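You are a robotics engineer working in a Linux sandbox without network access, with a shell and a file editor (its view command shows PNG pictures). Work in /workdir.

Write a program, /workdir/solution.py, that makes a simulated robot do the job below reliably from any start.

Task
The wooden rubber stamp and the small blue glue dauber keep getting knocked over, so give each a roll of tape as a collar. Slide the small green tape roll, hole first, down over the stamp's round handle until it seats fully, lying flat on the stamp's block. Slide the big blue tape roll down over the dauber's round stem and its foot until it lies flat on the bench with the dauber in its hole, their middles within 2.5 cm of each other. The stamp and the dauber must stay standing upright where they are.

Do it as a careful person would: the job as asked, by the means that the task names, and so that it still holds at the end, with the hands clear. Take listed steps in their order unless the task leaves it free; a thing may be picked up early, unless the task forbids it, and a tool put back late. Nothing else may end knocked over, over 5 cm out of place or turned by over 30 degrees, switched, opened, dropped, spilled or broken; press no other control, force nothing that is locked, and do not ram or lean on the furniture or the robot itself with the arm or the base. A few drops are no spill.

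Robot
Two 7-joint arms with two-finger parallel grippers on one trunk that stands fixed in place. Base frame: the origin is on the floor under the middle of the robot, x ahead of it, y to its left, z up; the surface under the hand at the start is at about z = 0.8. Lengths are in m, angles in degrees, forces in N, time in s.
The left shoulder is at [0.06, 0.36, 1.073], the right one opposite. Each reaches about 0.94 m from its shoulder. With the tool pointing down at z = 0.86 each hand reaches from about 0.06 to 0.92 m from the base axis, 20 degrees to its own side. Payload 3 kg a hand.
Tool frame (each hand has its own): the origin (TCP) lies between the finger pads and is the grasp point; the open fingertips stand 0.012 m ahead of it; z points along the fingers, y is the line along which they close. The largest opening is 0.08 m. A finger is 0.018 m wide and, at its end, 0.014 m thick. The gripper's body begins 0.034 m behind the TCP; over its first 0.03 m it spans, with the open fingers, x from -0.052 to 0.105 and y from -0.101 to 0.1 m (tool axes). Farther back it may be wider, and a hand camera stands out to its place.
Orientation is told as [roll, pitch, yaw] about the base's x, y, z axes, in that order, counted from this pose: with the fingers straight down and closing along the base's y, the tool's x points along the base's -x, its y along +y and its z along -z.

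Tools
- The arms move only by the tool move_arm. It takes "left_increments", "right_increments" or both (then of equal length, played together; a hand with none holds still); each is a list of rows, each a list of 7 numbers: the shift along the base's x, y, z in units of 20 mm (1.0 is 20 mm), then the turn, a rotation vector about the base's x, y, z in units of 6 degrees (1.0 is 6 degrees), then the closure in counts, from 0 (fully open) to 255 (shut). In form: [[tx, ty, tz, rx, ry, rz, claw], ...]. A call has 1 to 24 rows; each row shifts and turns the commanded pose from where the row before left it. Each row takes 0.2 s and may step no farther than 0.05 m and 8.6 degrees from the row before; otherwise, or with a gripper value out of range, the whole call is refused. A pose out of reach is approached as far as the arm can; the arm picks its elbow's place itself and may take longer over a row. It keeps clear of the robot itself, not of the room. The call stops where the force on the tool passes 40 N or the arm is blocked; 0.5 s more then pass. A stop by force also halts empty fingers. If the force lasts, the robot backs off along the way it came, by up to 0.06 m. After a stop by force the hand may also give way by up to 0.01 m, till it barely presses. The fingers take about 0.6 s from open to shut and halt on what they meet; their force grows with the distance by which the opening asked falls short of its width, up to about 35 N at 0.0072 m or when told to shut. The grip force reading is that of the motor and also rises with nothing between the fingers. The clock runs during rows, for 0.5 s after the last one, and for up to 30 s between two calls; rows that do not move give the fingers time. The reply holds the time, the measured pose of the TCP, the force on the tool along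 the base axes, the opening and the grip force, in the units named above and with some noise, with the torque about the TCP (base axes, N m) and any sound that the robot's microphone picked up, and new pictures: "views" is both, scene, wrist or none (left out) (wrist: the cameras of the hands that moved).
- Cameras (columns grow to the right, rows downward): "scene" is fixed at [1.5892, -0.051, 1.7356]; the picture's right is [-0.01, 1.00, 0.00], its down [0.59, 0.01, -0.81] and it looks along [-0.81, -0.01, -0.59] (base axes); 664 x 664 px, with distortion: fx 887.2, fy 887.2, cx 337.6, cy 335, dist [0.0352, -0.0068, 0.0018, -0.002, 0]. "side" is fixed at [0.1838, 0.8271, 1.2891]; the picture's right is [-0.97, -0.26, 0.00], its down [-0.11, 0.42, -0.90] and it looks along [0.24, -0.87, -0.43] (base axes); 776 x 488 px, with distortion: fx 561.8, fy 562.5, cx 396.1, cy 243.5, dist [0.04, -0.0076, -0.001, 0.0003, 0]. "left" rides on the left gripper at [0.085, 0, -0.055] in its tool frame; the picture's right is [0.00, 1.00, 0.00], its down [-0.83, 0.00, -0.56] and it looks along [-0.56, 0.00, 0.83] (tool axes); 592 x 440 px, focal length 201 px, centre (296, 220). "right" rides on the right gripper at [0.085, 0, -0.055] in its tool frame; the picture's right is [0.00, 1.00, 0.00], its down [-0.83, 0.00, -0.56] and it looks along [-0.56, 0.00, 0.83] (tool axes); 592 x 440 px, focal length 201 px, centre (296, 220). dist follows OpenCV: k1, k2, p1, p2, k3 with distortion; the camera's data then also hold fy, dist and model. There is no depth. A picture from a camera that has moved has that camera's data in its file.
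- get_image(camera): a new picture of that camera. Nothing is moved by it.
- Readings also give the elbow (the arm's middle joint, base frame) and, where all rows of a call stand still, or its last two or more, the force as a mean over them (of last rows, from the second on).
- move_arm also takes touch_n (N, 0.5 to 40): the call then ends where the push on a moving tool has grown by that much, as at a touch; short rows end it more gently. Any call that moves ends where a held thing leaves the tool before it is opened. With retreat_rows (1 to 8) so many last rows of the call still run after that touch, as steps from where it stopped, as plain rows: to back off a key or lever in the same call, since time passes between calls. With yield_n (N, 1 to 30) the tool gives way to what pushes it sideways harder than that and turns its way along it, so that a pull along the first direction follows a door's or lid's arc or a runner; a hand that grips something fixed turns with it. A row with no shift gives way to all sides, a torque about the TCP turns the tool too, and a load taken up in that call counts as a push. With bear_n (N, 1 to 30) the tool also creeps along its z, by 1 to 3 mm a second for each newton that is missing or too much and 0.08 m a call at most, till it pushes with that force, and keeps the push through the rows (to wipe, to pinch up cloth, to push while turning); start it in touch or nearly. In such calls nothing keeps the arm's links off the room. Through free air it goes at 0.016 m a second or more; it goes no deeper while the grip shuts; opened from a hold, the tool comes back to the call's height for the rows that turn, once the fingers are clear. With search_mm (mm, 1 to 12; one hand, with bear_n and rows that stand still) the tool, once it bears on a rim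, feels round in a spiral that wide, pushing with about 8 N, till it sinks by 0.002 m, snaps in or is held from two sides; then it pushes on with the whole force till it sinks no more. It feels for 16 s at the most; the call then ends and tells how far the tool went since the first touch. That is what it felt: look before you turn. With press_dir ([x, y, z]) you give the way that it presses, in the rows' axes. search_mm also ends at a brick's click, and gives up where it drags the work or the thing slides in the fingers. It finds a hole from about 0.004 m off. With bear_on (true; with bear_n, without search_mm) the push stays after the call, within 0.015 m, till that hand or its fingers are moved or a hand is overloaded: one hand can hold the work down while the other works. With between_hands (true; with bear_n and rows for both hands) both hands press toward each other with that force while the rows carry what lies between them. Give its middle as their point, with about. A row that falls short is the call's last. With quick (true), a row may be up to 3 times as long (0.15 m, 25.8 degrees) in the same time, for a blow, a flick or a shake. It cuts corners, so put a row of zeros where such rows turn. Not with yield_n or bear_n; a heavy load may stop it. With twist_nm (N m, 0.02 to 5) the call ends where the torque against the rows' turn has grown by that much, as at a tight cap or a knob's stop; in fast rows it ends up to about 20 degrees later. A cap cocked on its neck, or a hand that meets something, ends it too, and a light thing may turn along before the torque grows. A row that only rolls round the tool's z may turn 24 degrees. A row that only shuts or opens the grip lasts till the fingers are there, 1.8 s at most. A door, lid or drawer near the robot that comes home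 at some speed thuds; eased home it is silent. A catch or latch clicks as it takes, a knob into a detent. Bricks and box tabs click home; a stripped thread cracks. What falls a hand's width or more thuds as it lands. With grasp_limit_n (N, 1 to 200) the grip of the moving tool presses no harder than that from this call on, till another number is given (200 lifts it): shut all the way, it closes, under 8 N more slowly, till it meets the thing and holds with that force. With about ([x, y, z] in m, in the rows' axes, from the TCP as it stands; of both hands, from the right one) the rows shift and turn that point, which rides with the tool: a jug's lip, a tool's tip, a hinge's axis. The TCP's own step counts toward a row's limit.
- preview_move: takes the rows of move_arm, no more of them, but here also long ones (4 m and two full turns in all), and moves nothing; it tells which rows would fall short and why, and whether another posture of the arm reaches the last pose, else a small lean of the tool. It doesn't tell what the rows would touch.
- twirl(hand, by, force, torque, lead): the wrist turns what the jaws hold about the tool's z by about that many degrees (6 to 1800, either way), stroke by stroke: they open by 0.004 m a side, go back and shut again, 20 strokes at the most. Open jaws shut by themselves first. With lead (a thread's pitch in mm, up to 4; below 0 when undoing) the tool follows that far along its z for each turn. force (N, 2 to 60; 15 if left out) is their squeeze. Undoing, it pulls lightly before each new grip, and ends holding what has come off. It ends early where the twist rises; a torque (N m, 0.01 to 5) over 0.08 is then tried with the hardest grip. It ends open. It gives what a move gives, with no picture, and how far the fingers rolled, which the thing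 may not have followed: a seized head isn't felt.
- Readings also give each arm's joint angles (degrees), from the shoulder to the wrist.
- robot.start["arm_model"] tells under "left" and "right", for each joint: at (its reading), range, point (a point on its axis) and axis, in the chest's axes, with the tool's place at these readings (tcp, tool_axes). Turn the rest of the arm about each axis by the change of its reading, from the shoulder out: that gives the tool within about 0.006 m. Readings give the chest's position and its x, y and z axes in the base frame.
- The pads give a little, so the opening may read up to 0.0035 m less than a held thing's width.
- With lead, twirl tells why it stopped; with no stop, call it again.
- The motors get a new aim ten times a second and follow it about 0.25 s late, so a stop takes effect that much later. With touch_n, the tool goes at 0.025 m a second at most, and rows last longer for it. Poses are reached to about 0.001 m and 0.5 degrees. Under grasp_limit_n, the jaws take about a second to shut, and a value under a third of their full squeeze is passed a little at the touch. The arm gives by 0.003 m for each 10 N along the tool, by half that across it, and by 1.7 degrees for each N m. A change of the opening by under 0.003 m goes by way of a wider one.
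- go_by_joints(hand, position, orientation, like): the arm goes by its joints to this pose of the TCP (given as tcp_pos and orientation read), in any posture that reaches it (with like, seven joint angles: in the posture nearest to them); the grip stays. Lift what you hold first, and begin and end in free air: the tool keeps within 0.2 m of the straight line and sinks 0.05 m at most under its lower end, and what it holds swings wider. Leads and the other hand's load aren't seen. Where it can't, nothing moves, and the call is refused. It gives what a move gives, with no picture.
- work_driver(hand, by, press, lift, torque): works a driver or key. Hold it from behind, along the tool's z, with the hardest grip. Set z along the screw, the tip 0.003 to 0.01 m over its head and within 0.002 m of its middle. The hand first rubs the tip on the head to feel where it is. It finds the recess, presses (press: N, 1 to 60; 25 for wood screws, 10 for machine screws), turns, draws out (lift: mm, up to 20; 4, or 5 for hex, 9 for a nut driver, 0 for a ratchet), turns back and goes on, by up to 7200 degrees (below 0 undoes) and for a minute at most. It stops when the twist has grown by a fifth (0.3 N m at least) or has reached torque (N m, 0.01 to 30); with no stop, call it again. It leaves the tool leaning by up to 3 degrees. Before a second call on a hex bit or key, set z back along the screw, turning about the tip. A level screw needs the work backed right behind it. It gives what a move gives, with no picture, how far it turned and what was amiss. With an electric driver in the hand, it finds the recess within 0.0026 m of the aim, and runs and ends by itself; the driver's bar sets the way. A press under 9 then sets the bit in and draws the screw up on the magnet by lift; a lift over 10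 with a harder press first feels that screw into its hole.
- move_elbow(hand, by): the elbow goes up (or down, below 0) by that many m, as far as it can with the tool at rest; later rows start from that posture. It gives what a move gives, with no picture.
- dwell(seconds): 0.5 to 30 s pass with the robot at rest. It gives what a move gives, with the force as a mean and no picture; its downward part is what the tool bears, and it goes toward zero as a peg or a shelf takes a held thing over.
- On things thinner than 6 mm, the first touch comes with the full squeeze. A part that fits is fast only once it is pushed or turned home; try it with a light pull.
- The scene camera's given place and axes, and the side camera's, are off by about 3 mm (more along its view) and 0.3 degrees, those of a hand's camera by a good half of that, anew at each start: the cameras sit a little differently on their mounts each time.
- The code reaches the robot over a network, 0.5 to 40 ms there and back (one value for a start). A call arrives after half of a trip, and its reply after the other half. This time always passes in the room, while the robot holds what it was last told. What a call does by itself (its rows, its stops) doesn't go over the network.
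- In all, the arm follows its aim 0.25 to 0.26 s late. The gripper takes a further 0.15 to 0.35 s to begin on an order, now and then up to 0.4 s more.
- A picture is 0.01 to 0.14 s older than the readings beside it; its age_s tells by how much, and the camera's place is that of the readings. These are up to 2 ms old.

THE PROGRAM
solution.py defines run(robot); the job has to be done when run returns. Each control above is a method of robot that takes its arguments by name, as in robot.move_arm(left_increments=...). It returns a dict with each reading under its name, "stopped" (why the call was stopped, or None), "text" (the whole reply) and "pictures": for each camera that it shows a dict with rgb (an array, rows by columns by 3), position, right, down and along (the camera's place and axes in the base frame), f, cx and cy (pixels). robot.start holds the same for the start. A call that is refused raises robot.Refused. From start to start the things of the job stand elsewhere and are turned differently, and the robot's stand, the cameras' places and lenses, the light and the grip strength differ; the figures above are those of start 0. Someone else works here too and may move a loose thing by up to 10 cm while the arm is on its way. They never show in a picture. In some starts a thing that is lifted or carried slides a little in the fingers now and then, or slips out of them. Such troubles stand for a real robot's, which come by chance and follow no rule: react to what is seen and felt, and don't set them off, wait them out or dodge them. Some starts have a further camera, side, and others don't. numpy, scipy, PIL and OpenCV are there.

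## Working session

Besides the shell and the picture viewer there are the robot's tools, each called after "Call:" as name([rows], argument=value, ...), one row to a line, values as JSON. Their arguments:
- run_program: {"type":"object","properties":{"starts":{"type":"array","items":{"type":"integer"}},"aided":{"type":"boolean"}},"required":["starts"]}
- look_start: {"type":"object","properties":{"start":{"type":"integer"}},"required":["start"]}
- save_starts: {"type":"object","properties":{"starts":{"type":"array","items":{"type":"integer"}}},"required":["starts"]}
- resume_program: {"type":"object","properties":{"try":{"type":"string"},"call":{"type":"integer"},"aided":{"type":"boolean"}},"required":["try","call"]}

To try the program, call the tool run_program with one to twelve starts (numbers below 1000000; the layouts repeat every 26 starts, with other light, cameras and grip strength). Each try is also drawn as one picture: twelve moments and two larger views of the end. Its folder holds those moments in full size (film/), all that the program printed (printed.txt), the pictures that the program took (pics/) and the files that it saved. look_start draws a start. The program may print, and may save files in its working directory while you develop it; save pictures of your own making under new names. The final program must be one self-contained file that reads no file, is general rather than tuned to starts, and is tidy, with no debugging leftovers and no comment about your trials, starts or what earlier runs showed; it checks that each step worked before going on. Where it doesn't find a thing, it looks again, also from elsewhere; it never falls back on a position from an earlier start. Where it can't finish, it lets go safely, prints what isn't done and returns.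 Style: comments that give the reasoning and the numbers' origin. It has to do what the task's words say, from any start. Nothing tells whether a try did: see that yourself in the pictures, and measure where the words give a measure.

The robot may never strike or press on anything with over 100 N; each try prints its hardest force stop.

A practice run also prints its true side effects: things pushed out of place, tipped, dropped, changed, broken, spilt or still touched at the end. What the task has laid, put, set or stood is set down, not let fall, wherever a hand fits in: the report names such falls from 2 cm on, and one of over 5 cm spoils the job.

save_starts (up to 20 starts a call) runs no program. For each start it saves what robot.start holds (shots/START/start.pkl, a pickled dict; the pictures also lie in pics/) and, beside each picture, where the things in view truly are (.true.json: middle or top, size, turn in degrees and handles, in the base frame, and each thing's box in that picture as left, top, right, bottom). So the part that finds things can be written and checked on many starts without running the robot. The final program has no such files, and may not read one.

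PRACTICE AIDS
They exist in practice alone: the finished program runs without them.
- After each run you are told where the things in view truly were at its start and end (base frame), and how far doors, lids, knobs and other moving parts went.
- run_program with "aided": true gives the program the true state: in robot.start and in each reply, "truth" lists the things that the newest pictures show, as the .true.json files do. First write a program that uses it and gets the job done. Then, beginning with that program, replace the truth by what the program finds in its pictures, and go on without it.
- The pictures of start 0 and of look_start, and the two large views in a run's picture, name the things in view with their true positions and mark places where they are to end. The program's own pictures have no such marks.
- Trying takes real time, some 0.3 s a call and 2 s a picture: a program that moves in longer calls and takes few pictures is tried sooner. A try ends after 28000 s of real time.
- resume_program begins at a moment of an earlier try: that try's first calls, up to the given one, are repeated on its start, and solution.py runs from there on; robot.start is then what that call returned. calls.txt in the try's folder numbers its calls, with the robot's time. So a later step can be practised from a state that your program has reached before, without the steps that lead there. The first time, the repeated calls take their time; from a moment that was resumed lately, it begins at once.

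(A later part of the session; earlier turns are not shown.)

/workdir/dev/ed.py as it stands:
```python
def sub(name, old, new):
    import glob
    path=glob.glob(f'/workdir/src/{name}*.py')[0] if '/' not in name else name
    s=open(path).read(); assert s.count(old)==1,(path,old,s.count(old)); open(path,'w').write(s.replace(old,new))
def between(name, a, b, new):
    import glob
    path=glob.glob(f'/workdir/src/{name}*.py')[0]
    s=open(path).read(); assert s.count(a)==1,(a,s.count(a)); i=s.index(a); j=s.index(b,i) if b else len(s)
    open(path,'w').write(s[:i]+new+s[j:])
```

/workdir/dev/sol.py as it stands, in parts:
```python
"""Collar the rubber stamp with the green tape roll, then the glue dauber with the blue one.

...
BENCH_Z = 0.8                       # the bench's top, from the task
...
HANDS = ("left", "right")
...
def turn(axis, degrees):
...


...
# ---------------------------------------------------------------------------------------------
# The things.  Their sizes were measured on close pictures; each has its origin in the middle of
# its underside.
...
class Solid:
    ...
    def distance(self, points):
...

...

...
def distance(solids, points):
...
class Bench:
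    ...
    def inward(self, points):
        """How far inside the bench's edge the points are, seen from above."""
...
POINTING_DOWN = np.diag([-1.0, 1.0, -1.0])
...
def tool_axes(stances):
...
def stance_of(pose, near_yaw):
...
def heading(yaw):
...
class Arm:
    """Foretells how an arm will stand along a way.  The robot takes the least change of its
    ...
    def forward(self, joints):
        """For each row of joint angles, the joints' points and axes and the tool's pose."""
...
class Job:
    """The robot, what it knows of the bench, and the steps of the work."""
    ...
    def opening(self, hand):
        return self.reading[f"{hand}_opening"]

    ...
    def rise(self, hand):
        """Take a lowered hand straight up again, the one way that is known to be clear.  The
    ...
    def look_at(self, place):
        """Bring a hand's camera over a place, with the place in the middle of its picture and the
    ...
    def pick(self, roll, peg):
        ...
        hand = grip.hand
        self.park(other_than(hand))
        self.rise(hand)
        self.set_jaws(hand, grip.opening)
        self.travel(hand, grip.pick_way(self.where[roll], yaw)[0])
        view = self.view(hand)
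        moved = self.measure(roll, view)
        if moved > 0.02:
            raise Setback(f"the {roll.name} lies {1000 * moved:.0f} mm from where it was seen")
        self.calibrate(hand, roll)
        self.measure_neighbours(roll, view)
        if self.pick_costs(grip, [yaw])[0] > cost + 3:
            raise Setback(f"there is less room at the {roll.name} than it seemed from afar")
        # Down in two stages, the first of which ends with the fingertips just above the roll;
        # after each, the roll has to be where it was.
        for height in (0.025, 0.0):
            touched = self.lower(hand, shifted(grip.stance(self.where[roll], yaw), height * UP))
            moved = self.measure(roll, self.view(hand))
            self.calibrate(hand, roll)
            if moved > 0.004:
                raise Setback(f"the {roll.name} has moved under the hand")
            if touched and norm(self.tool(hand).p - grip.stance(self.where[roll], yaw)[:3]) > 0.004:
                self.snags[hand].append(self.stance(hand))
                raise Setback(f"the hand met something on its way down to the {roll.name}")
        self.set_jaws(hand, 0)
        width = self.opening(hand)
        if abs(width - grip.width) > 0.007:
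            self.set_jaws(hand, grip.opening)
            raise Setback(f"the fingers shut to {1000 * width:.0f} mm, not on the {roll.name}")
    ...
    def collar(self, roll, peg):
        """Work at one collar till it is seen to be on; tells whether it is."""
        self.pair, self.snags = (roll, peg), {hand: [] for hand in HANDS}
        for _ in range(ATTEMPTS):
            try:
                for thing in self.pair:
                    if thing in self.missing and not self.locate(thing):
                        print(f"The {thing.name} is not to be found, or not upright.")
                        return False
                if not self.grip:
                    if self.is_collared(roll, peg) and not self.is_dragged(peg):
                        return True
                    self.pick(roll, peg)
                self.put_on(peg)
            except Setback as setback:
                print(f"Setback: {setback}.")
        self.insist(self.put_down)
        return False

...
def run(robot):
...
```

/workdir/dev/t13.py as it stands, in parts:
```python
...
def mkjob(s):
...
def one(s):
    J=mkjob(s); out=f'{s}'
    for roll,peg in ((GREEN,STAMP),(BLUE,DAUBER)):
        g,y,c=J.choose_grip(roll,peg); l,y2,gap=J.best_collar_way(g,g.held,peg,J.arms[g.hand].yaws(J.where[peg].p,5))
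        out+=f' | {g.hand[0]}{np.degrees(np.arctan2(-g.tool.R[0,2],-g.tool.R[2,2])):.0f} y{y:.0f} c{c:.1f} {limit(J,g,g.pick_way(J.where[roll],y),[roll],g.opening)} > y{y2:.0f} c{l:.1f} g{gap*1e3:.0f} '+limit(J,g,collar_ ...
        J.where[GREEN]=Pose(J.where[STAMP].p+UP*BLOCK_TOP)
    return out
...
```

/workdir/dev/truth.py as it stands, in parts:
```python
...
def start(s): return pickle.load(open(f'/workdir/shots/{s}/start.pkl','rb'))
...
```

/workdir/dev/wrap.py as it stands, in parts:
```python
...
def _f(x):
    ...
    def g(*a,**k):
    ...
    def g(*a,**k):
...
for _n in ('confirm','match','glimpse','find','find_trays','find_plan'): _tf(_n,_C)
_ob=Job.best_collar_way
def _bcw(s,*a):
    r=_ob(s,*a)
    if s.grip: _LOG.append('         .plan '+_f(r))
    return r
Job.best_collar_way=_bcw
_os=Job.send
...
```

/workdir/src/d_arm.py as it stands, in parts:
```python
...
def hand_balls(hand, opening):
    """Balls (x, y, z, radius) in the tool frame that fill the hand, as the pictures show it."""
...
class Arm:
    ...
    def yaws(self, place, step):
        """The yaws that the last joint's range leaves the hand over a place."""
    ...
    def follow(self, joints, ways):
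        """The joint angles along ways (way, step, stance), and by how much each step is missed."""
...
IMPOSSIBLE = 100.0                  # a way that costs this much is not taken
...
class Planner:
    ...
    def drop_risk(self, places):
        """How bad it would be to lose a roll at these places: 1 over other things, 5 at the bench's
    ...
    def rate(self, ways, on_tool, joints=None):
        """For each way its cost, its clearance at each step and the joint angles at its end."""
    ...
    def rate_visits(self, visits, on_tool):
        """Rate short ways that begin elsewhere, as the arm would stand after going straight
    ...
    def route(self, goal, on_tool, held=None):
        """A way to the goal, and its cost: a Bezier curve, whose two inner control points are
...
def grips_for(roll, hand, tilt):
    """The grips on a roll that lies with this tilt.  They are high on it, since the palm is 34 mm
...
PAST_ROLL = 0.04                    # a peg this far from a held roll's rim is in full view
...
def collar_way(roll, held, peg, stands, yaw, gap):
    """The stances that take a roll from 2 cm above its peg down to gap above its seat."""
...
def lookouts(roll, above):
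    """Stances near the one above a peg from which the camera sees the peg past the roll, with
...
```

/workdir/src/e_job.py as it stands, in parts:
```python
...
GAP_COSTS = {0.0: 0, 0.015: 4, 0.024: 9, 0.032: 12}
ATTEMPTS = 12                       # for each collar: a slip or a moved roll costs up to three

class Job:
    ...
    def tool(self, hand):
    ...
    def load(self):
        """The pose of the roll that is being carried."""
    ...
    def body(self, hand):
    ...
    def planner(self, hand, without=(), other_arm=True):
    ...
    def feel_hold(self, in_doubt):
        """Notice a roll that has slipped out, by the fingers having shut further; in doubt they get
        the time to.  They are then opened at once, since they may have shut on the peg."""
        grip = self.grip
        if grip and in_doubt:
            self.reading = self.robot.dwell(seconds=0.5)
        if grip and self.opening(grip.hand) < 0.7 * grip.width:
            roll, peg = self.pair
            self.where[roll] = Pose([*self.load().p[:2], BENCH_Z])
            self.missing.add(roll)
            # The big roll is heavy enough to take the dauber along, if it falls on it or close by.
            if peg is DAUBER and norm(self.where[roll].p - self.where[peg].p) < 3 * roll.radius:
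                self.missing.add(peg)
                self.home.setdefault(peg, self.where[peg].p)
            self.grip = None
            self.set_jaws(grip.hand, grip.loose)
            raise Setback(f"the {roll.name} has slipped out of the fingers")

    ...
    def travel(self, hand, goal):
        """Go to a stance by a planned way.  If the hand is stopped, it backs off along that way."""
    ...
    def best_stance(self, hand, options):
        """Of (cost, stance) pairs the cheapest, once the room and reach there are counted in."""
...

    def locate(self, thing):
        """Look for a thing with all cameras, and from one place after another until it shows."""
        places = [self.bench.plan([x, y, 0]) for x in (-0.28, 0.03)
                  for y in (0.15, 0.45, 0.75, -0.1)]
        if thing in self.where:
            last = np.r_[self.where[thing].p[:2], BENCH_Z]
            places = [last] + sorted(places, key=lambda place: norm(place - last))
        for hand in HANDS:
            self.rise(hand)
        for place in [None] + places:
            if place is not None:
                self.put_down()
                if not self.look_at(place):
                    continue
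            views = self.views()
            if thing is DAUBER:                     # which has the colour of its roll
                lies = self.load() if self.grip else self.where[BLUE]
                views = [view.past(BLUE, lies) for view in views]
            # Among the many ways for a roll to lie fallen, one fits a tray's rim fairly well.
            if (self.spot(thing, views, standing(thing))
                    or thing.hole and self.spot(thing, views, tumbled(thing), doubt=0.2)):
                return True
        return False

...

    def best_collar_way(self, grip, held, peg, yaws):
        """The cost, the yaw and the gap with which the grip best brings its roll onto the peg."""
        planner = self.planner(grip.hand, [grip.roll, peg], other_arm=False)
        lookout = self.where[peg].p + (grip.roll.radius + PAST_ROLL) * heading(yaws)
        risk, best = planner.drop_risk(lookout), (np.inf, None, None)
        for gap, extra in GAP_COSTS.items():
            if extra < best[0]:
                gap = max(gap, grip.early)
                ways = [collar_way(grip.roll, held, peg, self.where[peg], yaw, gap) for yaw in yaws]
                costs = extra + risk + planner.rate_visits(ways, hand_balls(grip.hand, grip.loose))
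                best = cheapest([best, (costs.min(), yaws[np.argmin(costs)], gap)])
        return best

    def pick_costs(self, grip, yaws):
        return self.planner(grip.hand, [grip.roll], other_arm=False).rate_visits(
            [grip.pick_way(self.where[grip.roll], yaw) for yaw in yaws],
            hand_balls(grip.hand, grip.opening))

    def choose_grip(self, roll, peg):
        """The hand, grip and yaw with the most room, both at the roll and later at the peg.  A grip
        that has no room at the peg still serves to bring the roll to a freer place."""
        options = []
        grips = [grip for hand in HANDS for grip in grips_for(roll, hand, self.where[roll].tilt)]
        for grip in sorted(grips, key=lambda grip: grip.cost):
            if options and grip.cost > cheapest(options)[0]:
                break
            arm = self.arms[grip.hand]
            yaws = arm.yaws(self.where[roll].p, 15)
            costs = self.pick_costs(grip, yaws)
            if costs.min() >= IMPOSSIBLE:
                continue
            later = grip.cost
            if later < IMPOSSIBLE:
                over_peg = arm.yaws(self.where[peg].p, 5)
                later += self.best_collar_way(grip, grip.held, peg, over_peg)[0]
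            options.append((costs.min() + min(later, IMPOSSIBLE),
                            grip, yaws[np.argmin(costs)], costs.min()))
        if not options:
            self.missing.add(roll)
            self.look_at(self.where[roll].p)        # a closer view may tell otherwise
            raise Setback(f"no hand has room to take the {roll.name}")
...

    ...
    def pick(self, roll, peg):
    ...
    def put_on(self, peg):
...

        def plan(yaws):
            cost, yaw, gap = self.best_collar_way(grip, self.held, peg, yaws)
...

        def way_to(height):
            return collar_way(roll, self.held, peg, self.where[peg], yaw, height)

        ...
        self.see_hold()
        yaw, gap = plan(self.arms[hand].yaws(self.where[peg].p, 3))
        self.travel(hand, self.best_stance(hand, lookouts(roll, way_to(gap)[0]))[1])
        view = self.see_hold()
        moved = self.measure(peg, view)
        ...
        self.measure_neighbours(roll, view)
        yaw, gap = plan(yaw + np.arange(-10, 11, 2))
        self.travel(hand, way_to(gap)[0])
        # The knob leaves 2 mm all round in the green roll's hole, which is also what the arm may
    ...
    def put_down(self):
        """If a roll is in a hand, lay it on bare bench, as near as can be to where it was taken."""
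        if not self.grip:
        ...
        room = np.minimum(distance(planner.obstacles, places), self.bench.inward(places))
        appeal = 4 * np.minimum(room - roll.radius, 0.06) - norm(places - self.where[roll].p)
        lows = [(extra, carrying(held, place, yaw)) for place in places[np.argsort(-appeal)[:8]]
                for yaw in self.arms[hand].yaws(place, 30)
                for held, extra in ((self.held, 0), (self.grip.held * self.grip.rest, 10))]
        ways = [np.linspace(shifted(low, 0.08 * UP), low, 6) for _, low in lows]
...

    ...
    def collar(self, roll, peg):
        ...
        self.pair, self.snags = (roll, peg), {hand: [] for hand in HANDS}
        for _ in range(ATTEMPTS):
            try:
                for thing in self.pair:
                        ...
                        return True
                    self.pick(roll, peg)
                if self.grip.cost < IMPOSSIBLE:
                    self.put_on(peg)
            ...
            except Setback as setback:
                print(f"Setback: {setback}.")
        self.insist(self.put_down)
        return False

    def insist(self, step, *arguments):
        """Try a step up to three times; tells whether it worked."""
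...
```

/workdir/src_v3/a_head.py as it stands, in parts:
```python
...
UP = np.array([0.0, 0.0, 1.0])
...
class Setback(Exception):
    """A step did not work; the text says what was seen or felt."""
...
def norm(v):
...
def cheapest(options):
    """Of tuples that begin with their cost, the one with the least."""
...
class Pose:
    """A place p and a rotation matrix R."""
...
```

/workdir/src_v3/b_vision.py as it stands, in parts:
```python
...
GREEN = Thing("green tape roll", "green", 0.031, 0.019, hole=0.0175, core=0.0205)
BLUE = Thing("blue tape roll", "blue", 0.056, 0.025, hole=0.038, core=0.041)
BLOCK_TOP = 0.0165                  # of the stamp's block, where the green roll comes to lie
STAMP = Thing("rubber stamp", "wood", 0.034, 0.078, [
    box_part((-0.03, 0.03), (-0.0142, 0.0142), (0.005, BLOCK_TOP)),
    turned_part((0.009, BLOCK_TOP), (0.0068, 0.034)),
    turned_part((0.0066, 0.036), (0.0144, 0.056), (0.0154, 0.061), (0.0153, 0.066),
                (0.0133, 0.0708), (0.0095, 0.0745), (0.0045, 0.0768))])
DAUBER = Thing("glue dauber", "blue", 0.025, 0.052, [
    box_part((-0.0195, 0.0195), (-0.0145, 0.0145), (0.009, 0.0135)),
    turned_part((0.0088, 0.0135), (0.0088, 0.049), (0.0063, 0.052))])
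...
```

Call:
resume_program(try="021_start202", call=70)

```text
start 202: the program ran to its end; ended at 172 s after 0 calls; force stops 0; side effects: masking tape is still touched; picture: runs/023_start202/film.png
truly, at the start (base frame, m): insulating tape middle [0.407, -0.3, 0.809], turned 36.0 degrees; rubber stamp middle [0.787, -0.309, 0.839], turned 81.0 degrees; masking tape middle [0.428, 0.378, 0.812], turned -74.0 degrees; steel bench top top [0.738, -0.075, 0.8], turned -90.0 degrees; blue glue dauber middle [0.481, -0.287, 0.826], turned -90.0 degrees; press platen middle [0.751, -0.443, 0.946], slid to -0.0 (shut 0.0, open 0.07); cork pad middle [0.665, 0.144, 0.811], turned -90.0 degrees; cork pad middle [0.666, 0.142, 0.808], turned -93.0 degrees; cork pad middle [0.665, 0.145, 0.805], turned -88.0 degrees; green cork tray middle [0.665, 0.144, 0.809], turned -90.0 degrees; pine blank middle [0.669, -0.009, 0.834], turned -89.0 degrees; pine blank middle [0.67, -0.007, 0.822], turned -90.0 degrees; grooved pine coaster middle [0.655, 0.284, 0.806], turned -82.0 degrees; clamp pad middle [0.627, -0.534, 0.83], slid to -0.0 (shut 0.0, open 0.03); pine blank middle [0.67, -0.009, 0.81], turned -88.0 degrees; pine blank middle [0.672, -0.124, 0.834], turned -88.0 degrees
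truly, at the end (base frame, m): insulating tape middle [0.786, -0.31, 0.826], turned 157.0 degrees; rubber stamp middle [0.787, -0.309, 0.839], turned 81.0 degrees; masking tape middle [0.426, 0.375, 0.894], turned -72.0 degrees; steel bench top top [0.738, -0.075, 0.8], turned -90.0 degrees; grooved pine coaster middle [0.65, 0.419, 0.806], turned -96.0 degrees; grooved pine coaster middle [0.655, 0.284, 0.806], turned -82.0 degrees; tools drawer middle [0.456, 0.207, 0.675], slid to 0.0 (shut 0.0, open 0.34); cork pad middle [0.665, 0.144, 0.811], turned -90.0 degrees; cork pad middle [0.665, 0.145, 0.805], turned -88.0 degrees; green cork tray middle [0.665, 0.144, 0.809], turned -90.0 degrees; cork pad middle [0.666, 0.142, 0.808], turned -93.0 degrees; sanding block middle [0.79, 0.269, 0.815], turned -80.0 degrees; beeswax tin middle [0.8, 0.389, 0.813], turned -90.0 degrees; stock drawer middle [0.451, 0.207, 0.533], slid to 0.0 (shut 0.0, open 0.34); pine blank middle [0.669, -0.009, 0.834], turned -89.0 degrees; pine blank middle [0.67, -0.007, 0.822], turned -90.0 degrees
truly, parts that move: press platen slides from 0 (shut) to 70 (open) mm: -0 at the start, -0 to -0 on the way, -0 at the end; clamp pad slides from 0 (shut) to 30 (open) mm: -0 at the start, -0 to -0 on the way, -0 at the end; fittings drawer slides from 0 (shut) to 340 (open) mm: 0 at the start, 0 to 0 on the way, 0 at the end; packing drawer slides from 0 (shut) to 340 (open) mm: 0 at the start, 0 to 0 on the way, 0 at the end; black vacuum lever turns from -25 (shut) to 25 (open) degrees: -25 at the start, -25 to -25 on the way, -25 at the end; yellow clamp lever turns from -25 (shut) to 25 (open) degrees: -25 at the start, -25 to -25 on the way, -25 at the end; red press lever turns from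 -25 (shut) to 25 (open) degrees: -25 at the start, -25 to -25 on the way, -25 at the end; transfer pusher slides from 0 (shut) to 122 (open) mm: -0 at the start, -0 to -0 on the way, -0 at the end
```

```bash
cd /workdir && cp final_v3.py solution.py; ls runs | tail -2; ls runs/$(ls runs | tail -1); cat dev/t12.py | head -30
```

```text
022_start202
023_start202
calls.txt
film
film.png
printed.txt
solution.py
state.pkl
from t7 import *
ON='wall rpost fpost table leg bins block plate feet feeder hopper post cable cnc valve levers odds pcyl cross platen ccyl pipe bh1 bh2 bh3 bh4'.split()+['hose%d'%i for i in range(15)]+['tray']*10+['thing']*9
BN=['finger']*24+['palm']*27+['box']*2+['cam']*3+['l7','bump','l6','l6','l6top','waist','W','Wm','Wo','f1','f2','f3','f4','f5','elbow']
for s in (eval(sys.argv[1]) if __name__=='__main__' else []):
    st=start(s); T=alltruth(s); R,o=frame(s); tr,_=find_trays(sviews(s)); B=Bench(Pose(o,R),tr)
    T.setdefault('blue glue dauber',dict(centre=[.4,.1,.826],yaw=90))
    P={th:Pose(np.array(T[n]['centre'])-th.middle,turn('z',0 if th.hole else T[n]['yaw'])) for n,th in NM.items()}
    print(s,'origin',o[:2],{t.name[:5]:B.plan.inverse()(P[t].p)[:2].round(3).tolist() for t in P})
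    for h in HANDS:
      A=Arm(h,st); q0=np.radians(st[h+'_joint angles']); s0=stance_of(toolpose(st,h),0)
      for lean in (65,55,45,40,35,25,12,0,-12):
        g=Grip(GREEN,h,lean,0); ys=A.yaws(P[STAMP].p,3)
        W=np.array([collar_way(GREEN,g.held(),STAMP,P[STAMP],y)[3:] for y in ys])
        q=A.follow(q0,np.linspace(s0,W[:,0],14,axis=1))[0][:,-1]; path,miss=A.follow(q,W)
        C,r=A.balls(path,hand_balls(h,.07)); D=np.array([x.distance(C)-r for x in B.clutter+solids_of(DAUBER,P[DAUBER])]).min(2)
        out=''
        for nohose in (0,):
            if nohose: D[19:30]=1
            cl=D.min((0,2)); cl[miss.max(1)>.002]=-1; i=cl.argmax()
            if cl[i]>-.02:
                k=np.argsort(D[:,i].min(1))[:3]; out+=f' | yaw {ys[i]:.0f} '+' '.join(f'{ON[j]}-{BN[D[j,i].argmin()]} {D[j,i].min()*1e3:.0f}' for j in k)
            else: out+=' | -'
        if len(out)>9: print('  ',h[0],lean,out)
```

```bash
cd /workdir/dev && cat > u1.py <<'EOF'
from t13 import *
import pickle
st=pickle.load(open('../runs/023_start202/state.pkl','rb'))
for k in st:
    if 'joint' in k or 'tcp' in k or 'orient' in k: print(k,st[k])
J=mkjob(20); J.reading=st; J.where[GREEN]=Pose(J.where[STAMP].p+UP*BLOCK_TOP); J.pair=(BLUE,DAUBER)
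A=J.arms['left']; print('range',np.degrees(A.low).round(),np.degrees(A.high).round())
print(A.yaws(J.where[BLUE].p,15).round())
yaw=[y for y in A.yaws(J.where[BLUE].p,15) if abs((y-st['left_orientation'][2]+180)%360-180)<3][0]
J.yaw['left']=yaw; J.yaw['right']=-65
J.grip=min(grips_for(BLUE,'left',0),key=lambda g:norm((J.tool('left')*g.held).p-[.426,.375,.882])); J.held=J.grip.held
print(yaw,J.load().p)
if __name__=='__main__':
  for it in range(4):
    c,y,gap=J.best_collar_way(J.grip,J.held,DAUBER,A.yaws(J.where[DAUBER].p,3)); print(c,y,gap)
    c,goal=J.best_stance('left',lookouts(BLUE,collar_way(BLUE,J.held,DAUBER,J.where[DAUBER],y,gap)[0])); print(c,goal.round(3))
    pl=J.planner('left'); way,c=pl.route(goal,J.body('left'),J.held); print('route',c)
    path,miss=A.follow(pl.joints,way[None]); cl=pl.rate(way[None],J.body('left'))[1][0]
    if it==0:
      for i in range(0,30,2): print(way[i].round(2),np.degrees(path[0,i]).round(),(miss[0,i]*1e3).round(1),(cl[i]*1e3).round())
    J.snags['left'].append(goal)
EOF
python3 u1.py
```

```text
left_tcp_pos [0.4678, 0.3548, 0.9036]
left_orientation [-0.1, 0.1, 63.6]
left_joint angles [-1.7, -5.9, 2.5, 154.6, 0.7, 31.2, 63.7]
right_tcp_pos [0.2011, -0.6609, 1.1034]
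right_orientation [-0.1, 0.2, -65.1]
right_joint angles [-45.6, -42.6, -16.5, 150.7, -11.8, 71.2, 11.1]
left joints allow a turn about the tool's z of [270.0, -50.0]
range [-164.  -99. -164.   36. -164.  -33. -209.] [164.  99. 164. 174. 164. 179. 119.]
[ 123.  108.   93.   78.   63.   48.   33.   18.    3.  -12.  -27.  -42.
  -57.  -72.  -87. -102. -117. -132. -147. -162. -177. -192. -207.]
62.816575447904775 [0.42571926 0.37564506 0.88101804]
0.41094230696376 -71.95030068498201 0.0
168.03576166809532 [   0.379   -0.385    0.934 -121.95     0.       0.   ]
route 108.17154912661029
[ 0.47  0.35  0.9  63.6  -0.1   0.1 ] [ -2.  -6.   2. 155.   1.  31.  64.] 0.0 100.0
[ 0.45  0.37  0.91 65.22 -0.1  -3.5 ] [ -4. -10.   3. 160.  -5.  29.  69.] 0.0 78.0
[ 0.43  0.36  0.91 57.13 -0.09 -5.69] [ -3. -13.   4. 163.  -8.  28.  65.] 0.0 64.0
[ 0.42  0.33  0.91 41.14 -0.09 -6.67] [  2. -15.   3. 165.  -9.  26.  54.] 0.0 54.0
[ 0.42  0.29  0.91 19.08 -0.08 -6.67] [  9. -16.   2. 166.  -7.  24.  36.] 0.0 55.0
[ 0.42  0.24  0.91 -7.24 -0.07 -5.88] [ 20. -13.  -1. 163.  -3.  25.  14.] 0.0 68.0
[  0.42   0.17   0.91 -35.99  -0.06  -4.53] [ 29.  -9.  -2. 157.   1.  27. -10.] 0.0 91.0
[ 4.300e-01  1.000e-01  9.200e-01 -6.537e+01 -5.000e-02 -2.830e+00] [ 36.  -2.  -1. 148.   3.  31. -33.] 0.0 106.0
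[ 4.300e-01  3.000e-02  9.200e-01 -9.355e+01 -4.000e-02 -9.800e-01] [ 39.   6.   2. 137.   1.  37. -53.] 0.0 85.0
[ 4.4000e-01 -5.0000e-02  9.2000e-01 -1.1871e+02 -3.0000e-02  8.1000e-01] [ 42.  14.   6. 125.  -3.  42. -69.] 0.0 88.0
[ 4.4000e-01 -1.3000e-01  9.2000e-01 -1.3904e+02 -2.0000e-02  2.3200e+00] [ 44.  23.   9. 111.  -8.  47. -81.] 0.0 78.0
[ 4.4000e-01 -2.0000e-01  9.2000e-01 -1.5272e+02 -1.0000e-02  3.3400e+00] [ 47.  32.  11.  97. -12.  52. -89.] 0.0 46.0
[ 4.3000e-01 -2.7000e-01  9.3000e-01 -1.5792e+02 -1.0000e-02  3.6500e+00] [ 51.  41.  12.  81. -14.  59. -91.] 0.0 52.0
[   0.41   -0.32    0.93 -152.84   -0.      3.06] [ 56.  51.  11.  62. -13.  68. -84.] 0.0 64.0
[   0.39   -0.37    0.93 -135.65   -0.      1.34] [ 62.  66.   9.  36. -10.  80. -68.] 0.5 51.0
0.41094230696376 -71.95030068498201 0.0
198.03576166809532 [   0.379   -0.385    0.934 -121.95     0.       0.   ]
route 109.17154912661029
0.41094230696376 -71.95030068498201 0.0
198.03576166809532 [   0.379   -0.385    0.934 -121.95     0.       0.   ]
route 109.17154912661029
0.41094230696376 -71.95030068498201 0.0
198.03576166809532 [   0.379   -0.385    0.934 -121.95     0.       0.   ]
route 109.34273102850561
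```

```bash
cd /workdir/dev && nproc && cat > ksim.py <<'EOF'
from t13 import *
import sol, io, contextlib, time, traceback
NAMES={GREEN:'g',BLUE:'b',STAMP:'s',DAUBER:'d'}
class KRobot:
    class Refused(Exception): pass
    def __init__(s,st):
        s.start={k:v for k,v in st.items()}; s.start['pictures']={}; s.r=dict(s.start); s.arms={h:Arm(h,st) for h in HANDS}; s.n=0
        for a in s.arms.values(): a.low[3]=np.radians(28)
    def dwell(s,seconds): return s.r
    def move_arm(s,touch_n=None,**k):
        (key,rows),=k.items(); h=key.split('_')[0]; A=s.arms[h]; r=s.r=dict(s.r); s.n+=1
        p=np.array(r[h+'_tcp_pos']); R=turn('xyz',r[h+'_orientation'])@POINTING_DOWN; W=[]
        for row in rows:
            if norm(row[:3])*.02>.0501 or norm(row[3:6])*6>8.61: raise s.Refused('row')
            p=p+np.array(row[:3])*.02; R=Rotation.from_rotvec(np.array(row[3:6])*6,degrees=True).as_matrix()@R; W.append(stance_of(Pose(p,R),0))
        r['stopped']=None; r['text']=''
        J=s.job
        if J.grip and J.grip.hand==h and J.slips.get(J.grip.roll,9)<9:
            d=np.cumsum(norm(np.array(rows)[:,:3])*.02); i=np.searchsorted(d,J.slips[J.grip.roll])
            if i<len(W):
                at=(Pose(W[i][:3],tool_axes(W[i]))*J.held).p*[1,1,0]+UP*BENCH_Z
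                if J.free(J.grip.roll,at,0.002):
                    W=W[:i+1]; r['stopped']='slip'; r[h+'_opening']=0; J.slips[J.grip.roll]=9; J.true[J.grip.roll]=Pose(at)
                else: J.slips[J.grip.roll]=9
            else: J.slips[J.grip.roll]-=d[-1]
        q=A.follow(np.radians(r[h+'_joint angles']),np.array([W+W[-1:]]))[0][0,-1]
        _,_,p,R=A.forward(q[None]); r[h+'_joint angles']=np.degrees(q); r[h+'_tcp_pos']=p[0]
        r[h+'_orientation']=Rotation.from_matrix(R[0]@POINTING_DOWN).as_euler('xyz',degrees=True)
        return r
class KJob(Job):
    def free(s,th,p,m):
        return s.bench.inward(p)>th.radius+.01 and distance(s.bench.clutter,p+UP*.01)>th.radius+m and distance(s.bench.clutter,p+UP*th.height)>th.radius+m and all(norm((p-o.p)[:2])>th.radius+t.radius+m for t,o in s.true.items() if t is not th)
    def survey(s): pass
    def view(s,*a): return None
    def views(s): return []
    def measure(s,t,v):
        b=s.where[t]; s.where[t]=s.true[t]; return norm(b.p-s.true[t].p)
    def measure_lying(s,t,v):
        if t in s.moves and s.rng.random()<.5:
            s.moves.remove(t)
            for _ in range(30):
                p=s.true[t].p+heading(s.rng.uniform(0,360))*s.rng.uniform(.04,.1)
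                if s.free(t,p,.012): s.true[t]=Pose(p); break
        return s.measure(t,v)
    def measure_neighbours(s,*a): pass
    def see_hold(s): pass
    def locate(s,t):
        for h in HANDS: s.rise(h)
        if s.rng.random()<.4: s.put_down(); s.look_at(s.true[t].p)
        s.where[t]=s.true[t]; s.missing.discard(t); return True
    def set_jaws(s,h,o):
        if o==0: o=s._g.width
        s.robot.r[h+'_opening']=o; s.reading=s.robot.r
    def choose_grip(s,*a):
        r=Job.choose_grip(s,*a); s._g=g=r[0]; s.log.append(f'{NAMES[g.roll]}:{g.hand[0]}{np.degrees(np.arctan2(-g.tool.R[0,2],-g.tool.R[2,2])):.0f}'); return r
    def let_go(s,level):
        roll=s.grip.roll; s.true[roll]=Pose([*s.load().p[:2],level]); s.log.append('gap%.0f'%(1e3*(s.load().p[2]-level))); Job.let_go(s,level)
    def put_down(s):
        if s.grip: s.log.append('down')
        Job.put_down(s)
    def is_collared(s,r,p): return norm((s.true[r].p-s.true[p].p)[:2])<.012
    def is_undisturbed(s,*a): return True
BOX={STAMP:((.48,.9),(-.43,-.05)),DAUBER:((.31,.53),(-.35,.16)),GREEN:((.32,.6),(-.49,.02)),BLUE:((.37,.52),(.03,.5))}
_B={}
def make(seed):
    rng=np.random.default_rng(seed); s=seed%26
    if s not in _B: _B[s]=mkjob(s)
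    J0=_B[s]; R=KRobot(start(s+26*int(rng.integers(3)))); J=KJob(R); R.job=J; J.reading=R.r; J.bench=J0.bench; J.rng=rng; J.log=[]
    if seed>=100000:
        J.true={t:Pose(p.p+np.r_[rng.normal(0,.002,2),0],p.R) for t,p in J0.where.items()}
    else:
        J.true={}
        for t,(xs,ys) in BOX.items():
            while True:
                p=np.array([rng.uniform(*xs),rng.uniform(*ys),BENCH_Z])
                if J.free(t,p,.015): break
            J.true[t]=Pose(p,turn('z',0 if t.hole else rng.uniform(0,180)))
    J.where=dict(J.true); J.missing=set()
    J.moves=[t for t in (GREEN,BLUE) if rng.random()<.4]
    J.slips={t:rng.uniform(.03,.5) for t in (GREEN,BLUE) if rng.random()<.35}
    return J
def sim(seed):
    J=make(seed); w=' '.join(f'{NAMES[t]}{p.p[:2].round(2).tolist()}' for t,p in J.true.items()).replace(', ',',')
    sol.Job=lambda r:J; sol.glimpse=lambda *a:1.0; out=io.StringIO(); t0=time.process_time()
    with contextlib.redirect_stdout(out):
        try: sol.run(J.robot)
        except Exception: print('NOT DONE CRASH',traceback.format_exc()[-600:])
    L=[l.replace('Setback: ','').replace('the ','').replace(' tape roll','') for l in out.getvalue().splitlines() if not l.startswith('Done') and 'slipped' not in l and 'moved under' not in l and 'from where it was seen' not in l]
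    L=[f'{k}x{len(list(g))}' for k,g in itertools.groupby(L)]
    return f"{seed} L{seed%26} {'FAIL' if 'NOT DONE' in out.getvalue() else 'ok'} {time.process_time()-t0:.0f}s {w} {' '.join(J.log)[:150]} {'| ' if L else ''}{' '.join(L)[:400]}"
if __name__=='__main__':
    cv2.setNumThreads(1)
    for o in Pool(2).imap_unordered(sim,eval(sys.argv[1])): print(o,flush=True)
EOF
export OMP_NUM_THREADS=1 OPENBLAS_NUM_THREADS=1; time timeout 560 python3 ksim.py "range(60)" > k0.txt; grep -c ' ok ' k0.txt; grep '|' k0.txt | cut -c1-330
```

```text
2
60
real	4m52.701s
user	9m28.430s
sys	0m1.111s
```

```bash
cd /workdir/dev && head -12 k0.txt | cut -c1-200; export OMP_NUM_THREADS=1 OPENBLAS_NUM_THREADS=1; time timeout 560 python3 ksim.py "[100016+26*i for i in range(12)]+list(range(60,150))" > k1.txt; grep -c ' ok ' k1.txt; grep '|' k1.txt | cut -c1-330
```

```text
1 L1 ok 8s s[0.49,-0.14] d[0.38,0.05] g[0.45,-0.42] b[0.41,0.38] g:r45 g:r45 gap-4 b:r-0 gap-4 
0 L0 ok 10s s[0.49,-0.12] d[0.44,0.02] g[0.32,-0.05] b[0.38,0.37] g:l45 g:l45 gap-4 b:l-0 b:l-0 gap-4 
2 L2 ok 10s s[0.52,-0.2] d[0.35,-0.32] g[0.5,0.0] b[0.47,0.21] g:r45 g:r45 gap-4 b:r-0 b:r-0 gap-4 
3 L3 ok 12s s[0.66,-0.25] d[0.47,-0.29] g[0.48,-0.11] b[0.51,0.16] g:r25 g:r25 gap9 b:r-0 gap-4 
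4 L4 ok 9s s[0.51,-0.2] d[0.5,-0.07] g[0.45,-0.27] b[0.49,0.49] g:r45 gap-4 b:l-0 b:l-0 gap-4 
5 L5 ok 13s s[0.6,-0.41] d[0.45,-0.23] g[0.59,-0.03] b[0.5,0.21] g:r45 g:r45 gap-4 b:r-0 b:r-0 gap-4 
6 L6 ok 10s s[0.53,-0.41] d[0.49,0.05] g[0.44,-0.17] b[0.44,0.39] g:r40 gap-4 b:l-0 b:l-0 b:l-0 gap-4 
7 L7 ok 6s s[0.57,-0.32] d[0.49,-0.11] g[0.4,-0.36] b[0.44,0.27] g:r45 gap-4 b:r-0 gap-4 
8 L8 ok 10s s[0.64,-0.26] d[0.49,-0.13] g[0.5,-0.03] b[0.43,0.32] g:r45 g:r45 gap-4 b:r-0 b:r-0 gap-4 
9 L9 ok 7s s[0.6,-0.2] d[0.47,0.12] g[0.44,-0.24] b[0.38,0.03] g:r45 gap-4 b:r-0 gap-4 
10 L10 ok 7s s[0.57,-0.12] d[0.42,-0.28] g[0.56,-0.27] b[0.51,0.42] g:r45 g:r45 gap-4 b:l-0 gap-4 
11 L11 ok 8s s[0.54,-0.17] d[0.32,-0.25] g[0.45,-0.03] b[0.37,0.11] g:r25 gap9 b:r-0 b:r-0 gap-4 
64
100224 L20 FAIL 46s g[0.41,-0.3] b[0.43,0.38] s[0.79,-0.31] d[0.48,-0.29] g:r35 gap32 b:l-0 b:l-0 down gap-4 | left hand finds no clear way.x11 NOT DONE: blue around glue dauber.x1
100276 L20 ok 23s g[0.41,-0.3] b[0.43,0.38] s[0.79,-0.31] d[0.48,-0.29] g:r25 gap24 b:l-0 b:l-12 b:l-0 down gap-4 b:r-0 gap-4 | this grip leaves hand no room over glue dauber.x1
96 L18 FAIL 129s s[0.88,-0.08] d[0.49,-0.26] g[0.45,-0.01] b[0.46,0.23] g:r12 g:r12 down gap-4 g:r12 down gap-4 g:r12 down gap-4 g:r12 down gap-4 g:r12 down gap-4 g:r12 down gap-4 g:r12 down gap-4 g:r12 down gap-4 g:r12 do | this grip leaves hand no room over rubber stamp.x11 NOT DONE: green around rubber stamp.x1
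107 L3 FAIL 45s s[0.68,-0.24] d[0.42,-0.31] g[0.38,-0.47] b[0.39,0.37] g:r35 g:r35 gap-4 b:r-0 b:l-0 down gap-4 | left hand finds no clear way.x11 NOT DONE: blue around glue dauber.x1
real	9m20.011s
user	0m0.318s
sys	0m0.060s
```

```bash
cd /workdir/dev && python3 - <<'EOF'
from ed import *
between('e','    def best_collar_way(','    def pick_costs(','''    def collar_options(self, grip, held, peg, yaws):
        """How the grip may bring its roll onto the peg, as (cost, yaw, gap), the cheapest first."""
        planner = self.planner(grip.hand, [grip.roll, peg], other_arm=False)
        lookout = self.where[peg].p + (grip.roll.radius + PAST_ROLL) * heading(yaws)
        risk, options = planner.drop_risk(lookout), []
        for gap, extra in GAP_COSTS.items():
            if not options or extra < cheapest(options)[0]:
                gap = max(gap, grip.early)
                ways = [collar_way(grip.roll, held, peg, self.where[peg], yaw, gap) for yaw in yaws]
                costs = extra + risk + planner.rate_visits(ways, hand_balls(grip.hand, grip.loose))
                options += zip(costs, yaws, itertools.repeat(gap))
        return sorted(options)

    def best_approach(self, grip, held, peg, yaw_step):
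        """The cost, the yaw and the lookout with which the grip best sees the peg and then brings
        its roll onto it.  Other yaws are tried as long as one could still be clearly cheaper."""
        yaws = self.arms[grip.hand].yaws(self.where[peg].p, yaw_step)
        options, best = self.collar_options(grip, held, peg, yaws), (IMPOSSIBLE, None, None)
        while options and options[0][0] < best[0] - 1:
            cost, yaw, gap = options[0]
            above = collar_way(grip.roll, held, peg, self.where[peg], yaw, gap)[0]
            extra, lookout = self.best_stance(grip.hand, lookouts(grip.roll, above))
            if extra < IMPOSSIBLE:                  # the room on the way down matters more
                best = cheapest([best, (cost + extra / 3, yaw, lookout)])
            options = [option for option in options if abs(option[1] - yaw) > 20]
        return best

''')
sub('e','''            if later < IMPOSSIBLE:
                over_peg = arm.yaws(self.where[peg].p, 5)
                later += self.best_collar_way(grip, grip.held, peg, over_peg)[0]
''','''            if later < IMPOSSIBLE:                  # each snag speaks for trying the other hand
                later += self.best_approach(grip, grip.held, peg, 5)[0] + len(self.snags[grip.hand])
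''')
sub('e','''            arm = self.arms[grip.hand]
            yaws = arm.yaws(self.where[roll].p, 15)
''','''            yaws = self.arms[grip.hand].yaws(self.where[roll].p, 15)
''')
between('e','        def plan(yaws):','        def way_to(height):','''        def need_room(cost):
            if cost >= IMPOSSIBLE:
                self.put_down()
                self.look_closer(peg)
                raise Setback(f"this grip leaves the hand no room over the {peg.name}")

''')
sub('e','''        yaw, gap = plan(self.arms[hand].yaws(self.where[peg].p, 3))
        self.travel(hand, self.best_stance(hand, lookouts(roll, way_to(gap)[0]))[1])
''','''        cost, yaw, lookout = self.best_approach(grip, self.held, peg, 3)
        need_room(cost)
        self.travel(hand, lookout)
''')
sub('e','''        yaw, gap = plan(yaw + np.arange(-10, 11, 2))
''','''        cost, yaw, gap = self.collar_options(grip, self.held, peg, yaw + np.arange(-10, 11, 2))[0]
        need_room(cost)
''')
sub('e','''            self.missing.add(roll)
            self.look_at(self.where[roll].p)        # a closer view may tell otherwise
''','''            self.look_closer(roll)
''')
sub('e','''    def locate(self, thing):''','''    def look_closer(self, thing):
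        """Have a thing found anew from close by, which may show more room at it than it seemed."""
        self.missing.add(thing)
        self.look_at(self.where[thing].p)

    def locate(self, thing):''')
sub('e','''        """If a roll is in a hand, lay it on bare bench, as near as can be to where it was taken."""''',
'''        """If a roll is in a hand, lay it on bare bench, near where it was taken.  Within 0.7 m of
        both shoulders, it can then be taken by either hand."""''')
sub('e','''        appeal = 4 * np.minimum(room - roll.radius, 0.06) - norm(places - self.where[roll].p)
''','''        appeal = 4 * np.minimum(room - roll.radius, 0.06) - norm(places - self.where[roll].p)
        for arm in self.arms.values():
            appeal -= 2 * np.maximum(norm((places - arm.shoulder)[:, :2]), 0.7)
''')
sub('e','''        for _ in range(ATTEMPTS):
            try:''','''        failures = 0                                # of the grip that the hand has now
        for _ in range(ATTEMPTS):
            try:''')
sub('e','''                    self.pick(roll, peg)
                if self.grip.cost < IMPOSSIBLE:''','''                    failures = 0
                    self.pick(roll, peg)
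                if self.grip.cost < IMPOSSIBLE and failures < 3:''')
sub('e','''                print(f"Setback: {setback}.")
        self.insist(self.put_down)''','''                print(f"Setback: {setback}.")
                failures += 1
        self.insist(self.put_down)''')
sub('e','''ATTEMPTS = 12   ''','''ATTEMPTS = 16   ''')
sub('./wrap.py','''_ob=Job.best_collar_way
def _bcw(s,*a):
    r=_ob(s,*a)
    if s.grip: _LOG.append('         .plan '+_f(r))
    return r
Job.best_collar_way=_bcw''','''_ob=Job.collar_options
def _bcw(s,*a):
    r=_ob(s,*a)
    if s.grip: _LOG.append('         .plan '+_f(r[0]))
    return r
Job.collar_options=_bcw''')
sub('./t13.py','J.best_collar_way(g,g.held,peg,J.arms[g.hand].yaws(J.where[peg].p,5))','J.collar_options(g,g.held,peg,np.array([J.best_approach(g,g.held,peg,5)[1]]))[0]')
EOF
export OMP_NUM_THREADS=1 OPENBLAS_NUM_THREADS=1; python3 t13.py "range(26)"; timeout 400 python3 ksim.py "[100016+26*i for i in range(12)]+[107]" | cut -c1-260
```

```text
0 | r45 y81 c2.1 tray-palm 15 > y102 c17.1 g0 rpost-cam 3 | r-0 y46 c0.4  > y52 c0.2 g0 
1 | r35 y34 c0.8 tray-box 21 > y87 c0.3 g0  | l-0 y-6 c0.2  > y5 c0.1 g0 
2 | r45 y-79 c1.1  > y-94 c0.3 g0  | r-0 y78 c0.3  > y83 c0.2 g0 
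3 | r45 y-73 c1.0  > y161 c0.5 g0  | r-0 y68 c0.2  > y88 c0.2 g0 
4 | l45 y-134 c1.1  > y52 c0.3 g0  | r-0 y42 c0.2  > y43 c0.2 g0 
5 | r45 y-11 c0.9  > y139 c0.4 g0  | l-0 y9 c0.2  > y22 c0.2 g0 
6 | r45 y-109 c1.2 thing-finger 22 > y154 c0.5 g0  | l-0 y17 c0.3  > y-48 c0.2 g0 
7 | r-0 y18 c0.4  > y8 c0.2 g9  | l-0 y3 c0.1  > y-86 c0.2 g0 
8 | r45 y60 c1.0  > y134 c0.4 g0  | l-0 y6 c0.2  > y-43 c0.2 g0 
9 | r25 y93 c0.5  > y146 c3.2 g9 tray-box 15 | r-0 y23 c0.3  > y31 c0.2 g0 
10 | r25 y129 c0.4  > y157 c0.5 g9  | l-0 y2 c0.2  > y-57 c0.2 g0 
11 | l25 y-10 c0.5  > y86 c3.0 g9 valve-box 23 | r-0 y65 c0.2  > y85 c0.3 g0 
12 | r12 y194 c0.5  > y94 c3.3 g9 tray-finger 14 | r-0 y23 c0.2  > y54 c0.2 g0 
13 | r45 y147 c1.8 plate-finger 17 > y-58 c0.2 g0  | l-0 y27 c0.2  > y-35 c0.2 g0 
14 | l45 y-217 c1.4 thing-finger 20 > y-162 c0.5 g0  | l-0 y15 c0.2  > y-39 c0.2 g0 
15 | r45 y-24 c1.0  > y96 c0.3 g0  | l-0 y14 c0.1  > y-26 c0.1 g0 
16 | r45 y123 c1.2  > y176 c0.6 g0  | r-0 y161 c0.5  > y147 c0.6 g0 
17 | r12 y89 c0.3  > y94 c3.1 g9 tray-finger 16 | l-0 y-4 c0.2  > y-74 c0.3 g0 
18 | l35 y-199 c0.9 plate-finger 23 > y-214 c7.2 g0 levers-palm 12 | r-0 y19 c0.3  > y46 c0.2 g0 
19 | r45 y-31 c1.0  > y104 c0.3 g0  | l-0 y3 c0.2  > y26 c0.2 g0 
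20 | r35 y175 c5.1  > y64 c41.2 g32 hose8-finger 1 | r-0 y139 c0.5  > y10 c0.2 g0 
21 | r45 y2 c0.9  > y115 c3.1 g0 levers-bump 17 | l-0 y44 c0.2  > y-27 c0.2 g0 
22 | r-12 y54 c0.2  > y20 c6.7 g9 bh1-box 7 | r-0 y90 c0.3  > y85 c0.2 g0 
23 | r25 y-9 c0.3  > y161 c3.2 g9 tray-box 16 | r-0 y33 c0.3  > y40 c0.1 g0 
24 | r45 y3 c0.9  > y110 c0.4 g0  | l-0 y31 c0.2  > y-62 c0.2 g0 
25 | r12 y21 c0.1  > y134 c1.4 g9  | l-0 y9 c0.2  > y-13 c0.1 g0 
100016 L20 ok 20s g[0.41,-0.3] b[0.42,0.38] s[0.79,-0.31] d[0.48,-0.29] g:r35 g:r25 gap24 b:r-0 gap-4 
100042 L20 ok 27s g[0.41,-0.3] b[0.43,0.38] s[0.79,-0.31] d[0.48,-0.29] g:r35 g:r25 g:r25 gap24 b:r-0 gap-4 
100068 L20 ok 14s g[0.41,-0.3] b[0.43,0.38] s[0.79,-0.31] d[0.48,-0.29] g:r25 gap24 b:r-0 b:r-0 gap-4 
100094 L20 ok 14s g[0.41,-0.3] b[0.43,0.38] s[0.79,-0.31] d[0.48,-0.29] g:r35 gap32 b:r-0 b:l-0 gap-4 
100120 L20 ok 14s g[0.41,-0.3] b[0.43,0.38] s[0.79,-0.31] d[0.48,-0.29] g:r35 gap32 b:r-0 b:r-0 gap-4 
100172 L20 ok 13s g[0.41,-0.3] b[0.43,0.38] s[0.79,-0.31] d[0.48,-0.29] g:r25 gap24 b:r-0 gap-4 
100146 L20 ok 22s g[0.41,-0.3] b[0.43,0.38] s[0.79,-0.31] d[0.48,-0.29] g:r25 g:r25 gap32 b:r-0 b:l-0 b:l-0 gap-4 
100224 L20 ok 15s g[0.41,-0.3] b[0.43,0.38] s[0.79,-0.31] d[0.48,-0.29] g:r35 gap32 b:r-0 b:r-0 gap-4 
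100198 L20 ok 22s g[0.4,-0.3] b[0.43,0.38] s[0.79,-0.31] d[0.48,-0.29] g:r25 g:r25 gap24 b:r-0 b:l-0 gap-4 
100250 L20 ok 14s g[0.4,-0.3] b[0.43,0.38] s[0.79,-0.31] d[0.48,-0.29] g:r25 gap24 b:r-0 b:l-0 gap-4 
100276 L20 ok 18s g[0.41,-0.3] b[0.43,0.38] s[0.79,-0.31] d[0.48,-0.29] g:r25 gap24 b:r-0 b:l-0 b:r-0 gap-4 
100302 L20 ok 14s g[0.41,-0.3] b[0.43,0.38] s[0.79,-0.31] d[0.48,-0.28] g:r25 gap24 b:r-0 gap-4 
107 L3 ok 16s s[0.68,-0.24] d[0.42,-0.31] g[0.38,-0.47] b[0.39,0.37] g:r35 g:r35 gap-4 b:r-0 b:l-0 gap-4 
```

```bash
cd /workdir/dev && cat > u2.py <<'EOF'
from t13 import *
for s in eval(sys.argv[1]):
  J=mkjob(s); J.pair=(GREEN,STAMP); print('layout',s)
  for h in HANDS:
   for g in list(grips_for(GREEN,h,0))[:8]:
    o=J.collar_options(g,g.held,STAMP,J.arms[h].yaws(J.where[STAMP].p,5))[0]; b=J.best_approach(g,g.held,STAMP,5)
    if o[0]<100: print(h,round(np.degrees(np.arctan2(-g.tool.R[0,2],-g.tool.R[2,2]))),np.round(o,3),round(b[0],1),b[1] and round(b[1]),None if b[2] is None else b[2].round(2).tolist())
EOF
export OMP_NUM_THREADS=1 OPENBLAS_NUM_THREADS=1; python3 u2.py "[20,0,18,22]"
```

```text
layout 20
right 55 [ 51.109 109.021   0.   ] 51.2 109 [0.76, -0.24, 0.92, 109.02, 0.0, 55.0]
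right 45 [6.8364e+01 7.4021e+01 3.2000e-02] 69.6 74 [0.81, -0.24, 0.92, 74.02, -0.0, 10.0]
right 40 [5.7021e+01 6.9021e+01 3.2000e-02] 58.1 69 [0.81, -0.24, 0.92, 69.02, 0.0, 10.0]
right 35 [4.1177e+01 6.4021e+01 3.2000e-02] 42.2 64 [0.82, -0.24, 0.92, 64.02, 0.0, 10.0]
right 25 [1.7604e+01 5.4021e+01 2.4000e-02] 19.5 54 [0.81, -0.24, 0.92, 69.02, 0.0, 10.0]
layout 0
right 55 [  8.779 106.902   0.   ] 8.9 107 [0.79, -0.26, 0.92, 106.9, 0.0, 55.0]
right 45 [ 17.071 101.902   0.   ] 17.2 102 [0.8, -0.26, 0.92, 101.9, 0.0, 45.0]
right 40 [2.40280e+01 1.01902e+02 2.40000e-02] 24.1 102 [0.8, -0.26, 0.92, 101.9, 0.0, 40.0]
right 35 [32.181 96.902  0.   ] 32.3 97 [0.81, -0.26, 0.92, 96.9, 0.0, 35.0]
right 25 [5.4226e+01 9.1902e+01 1.5000e-02] 54.3 92 [0.81, -0.26, 0.92, 91.9, 0.0, 25.0]
right 12 [31.8   16.902  0.032] 100.0 None None
right -12 [3.68650e+01 1.91902e+02 3.20000e-02] 42.2 192 [0.75, -0.31, 0.96, 161.9, 0.0, 0.0]
layout 18
left 55 [ 5.84330e+01 -2.34365e+02  3.20000e-02] 60.2 -234 [0.8, -0.02, 0.96, -234.37, 0.0, 55.0]
left 45 [ 1.30710e+01 -2.14365e+02  1.50000e-02] 15.4 -214 [0.78, -0.04, 0.92, -214.37, 0.0, 10.0]
left 40 [   7.343 -209.365    0.   ] 9.4 -209 [0.78, -0.04, 0.92, -209.37, 0.0, 10.0]
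left 35 [   7.171 -214.365    0.   ] 8.7 -214 [0.79, -0.02, 0.92, -229.37, 0.0, 35.0]
right 55 [4.93770e+01 1.34826e+02 3.20000e-02] 49.8 135 [0.79, -0.03, 0.92, 134.83, 0.0, 55.0]
right 45 [1.72090e+01 1.29826e+02 2.40000e-02] 17.7 130 [0.79, -0.02, 0.92, 129.83, 0.0, 45.0]
right 40 [3.17790e+01 1.29826e+02 3.20000e-02] 32.1 130 [0.79, -0.02, 0.92, 129.83, 0.0, 40.0]
right 35 [5.36660e+01 1.29826e+02 3.20000e-02] 53.8 130 [0.79, -0.02, 0.92, 129.83, 0.0, 35.0]
right 25 [ 6.4886e+01 -9.0174e+01  3.2000e-02] 76.1 -90 [0.82, -0.15, 0.96, -105.17, 0.0, 10.0]
layout 22
right 55 [1.58070e+01 1.54649e+02 3.20000e-02] 16.0 155 [0.52, -0.38, 0.92, 154.65, 0.0, 55.0]
right 45 [1.56450e+01 1.54649e+02 3.20000e-02] 15.8 155 [0.52, -0.38, 0.92, 154.65, 0.0, 45.0]
right 40 [1.55550e+01 1.54649e+02 3.20000e-02] 15.7 155 [0.52, -0.38, 0.92, 154.65, 0.0, 40.0]
right 35 [1.18580e+01 1.89649e+02 1.50000e-02] 13.2 190 [0.51, -0.42, 0.92, 189.65, 0.0, 35.0]
right 25 [1.80620e+01 1.54649e+02 3.20000e-02] 18.2 155 [0.52, -0.38, 0.92, 154.65, 0.0, 25.0]
right 12 [5.06850e+01 1.54649e+02 3.20000e-02] 50.8 155 [0.52, -0.38, 0.92, 154.65, 0.0, 12.0]
right 0 [4.5998e+01 2.9649e+01 9.0000e-03] 49.6 30 [0.65, -0.41, 0.96, -0.35, 0.0, 0.0]
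right -12 [6.6880e+00 1.9649e+01 9.0000e-03] 9.7 20 [0.65, -0.4, 0.96, 4.65, 0.0, 0.0]
```

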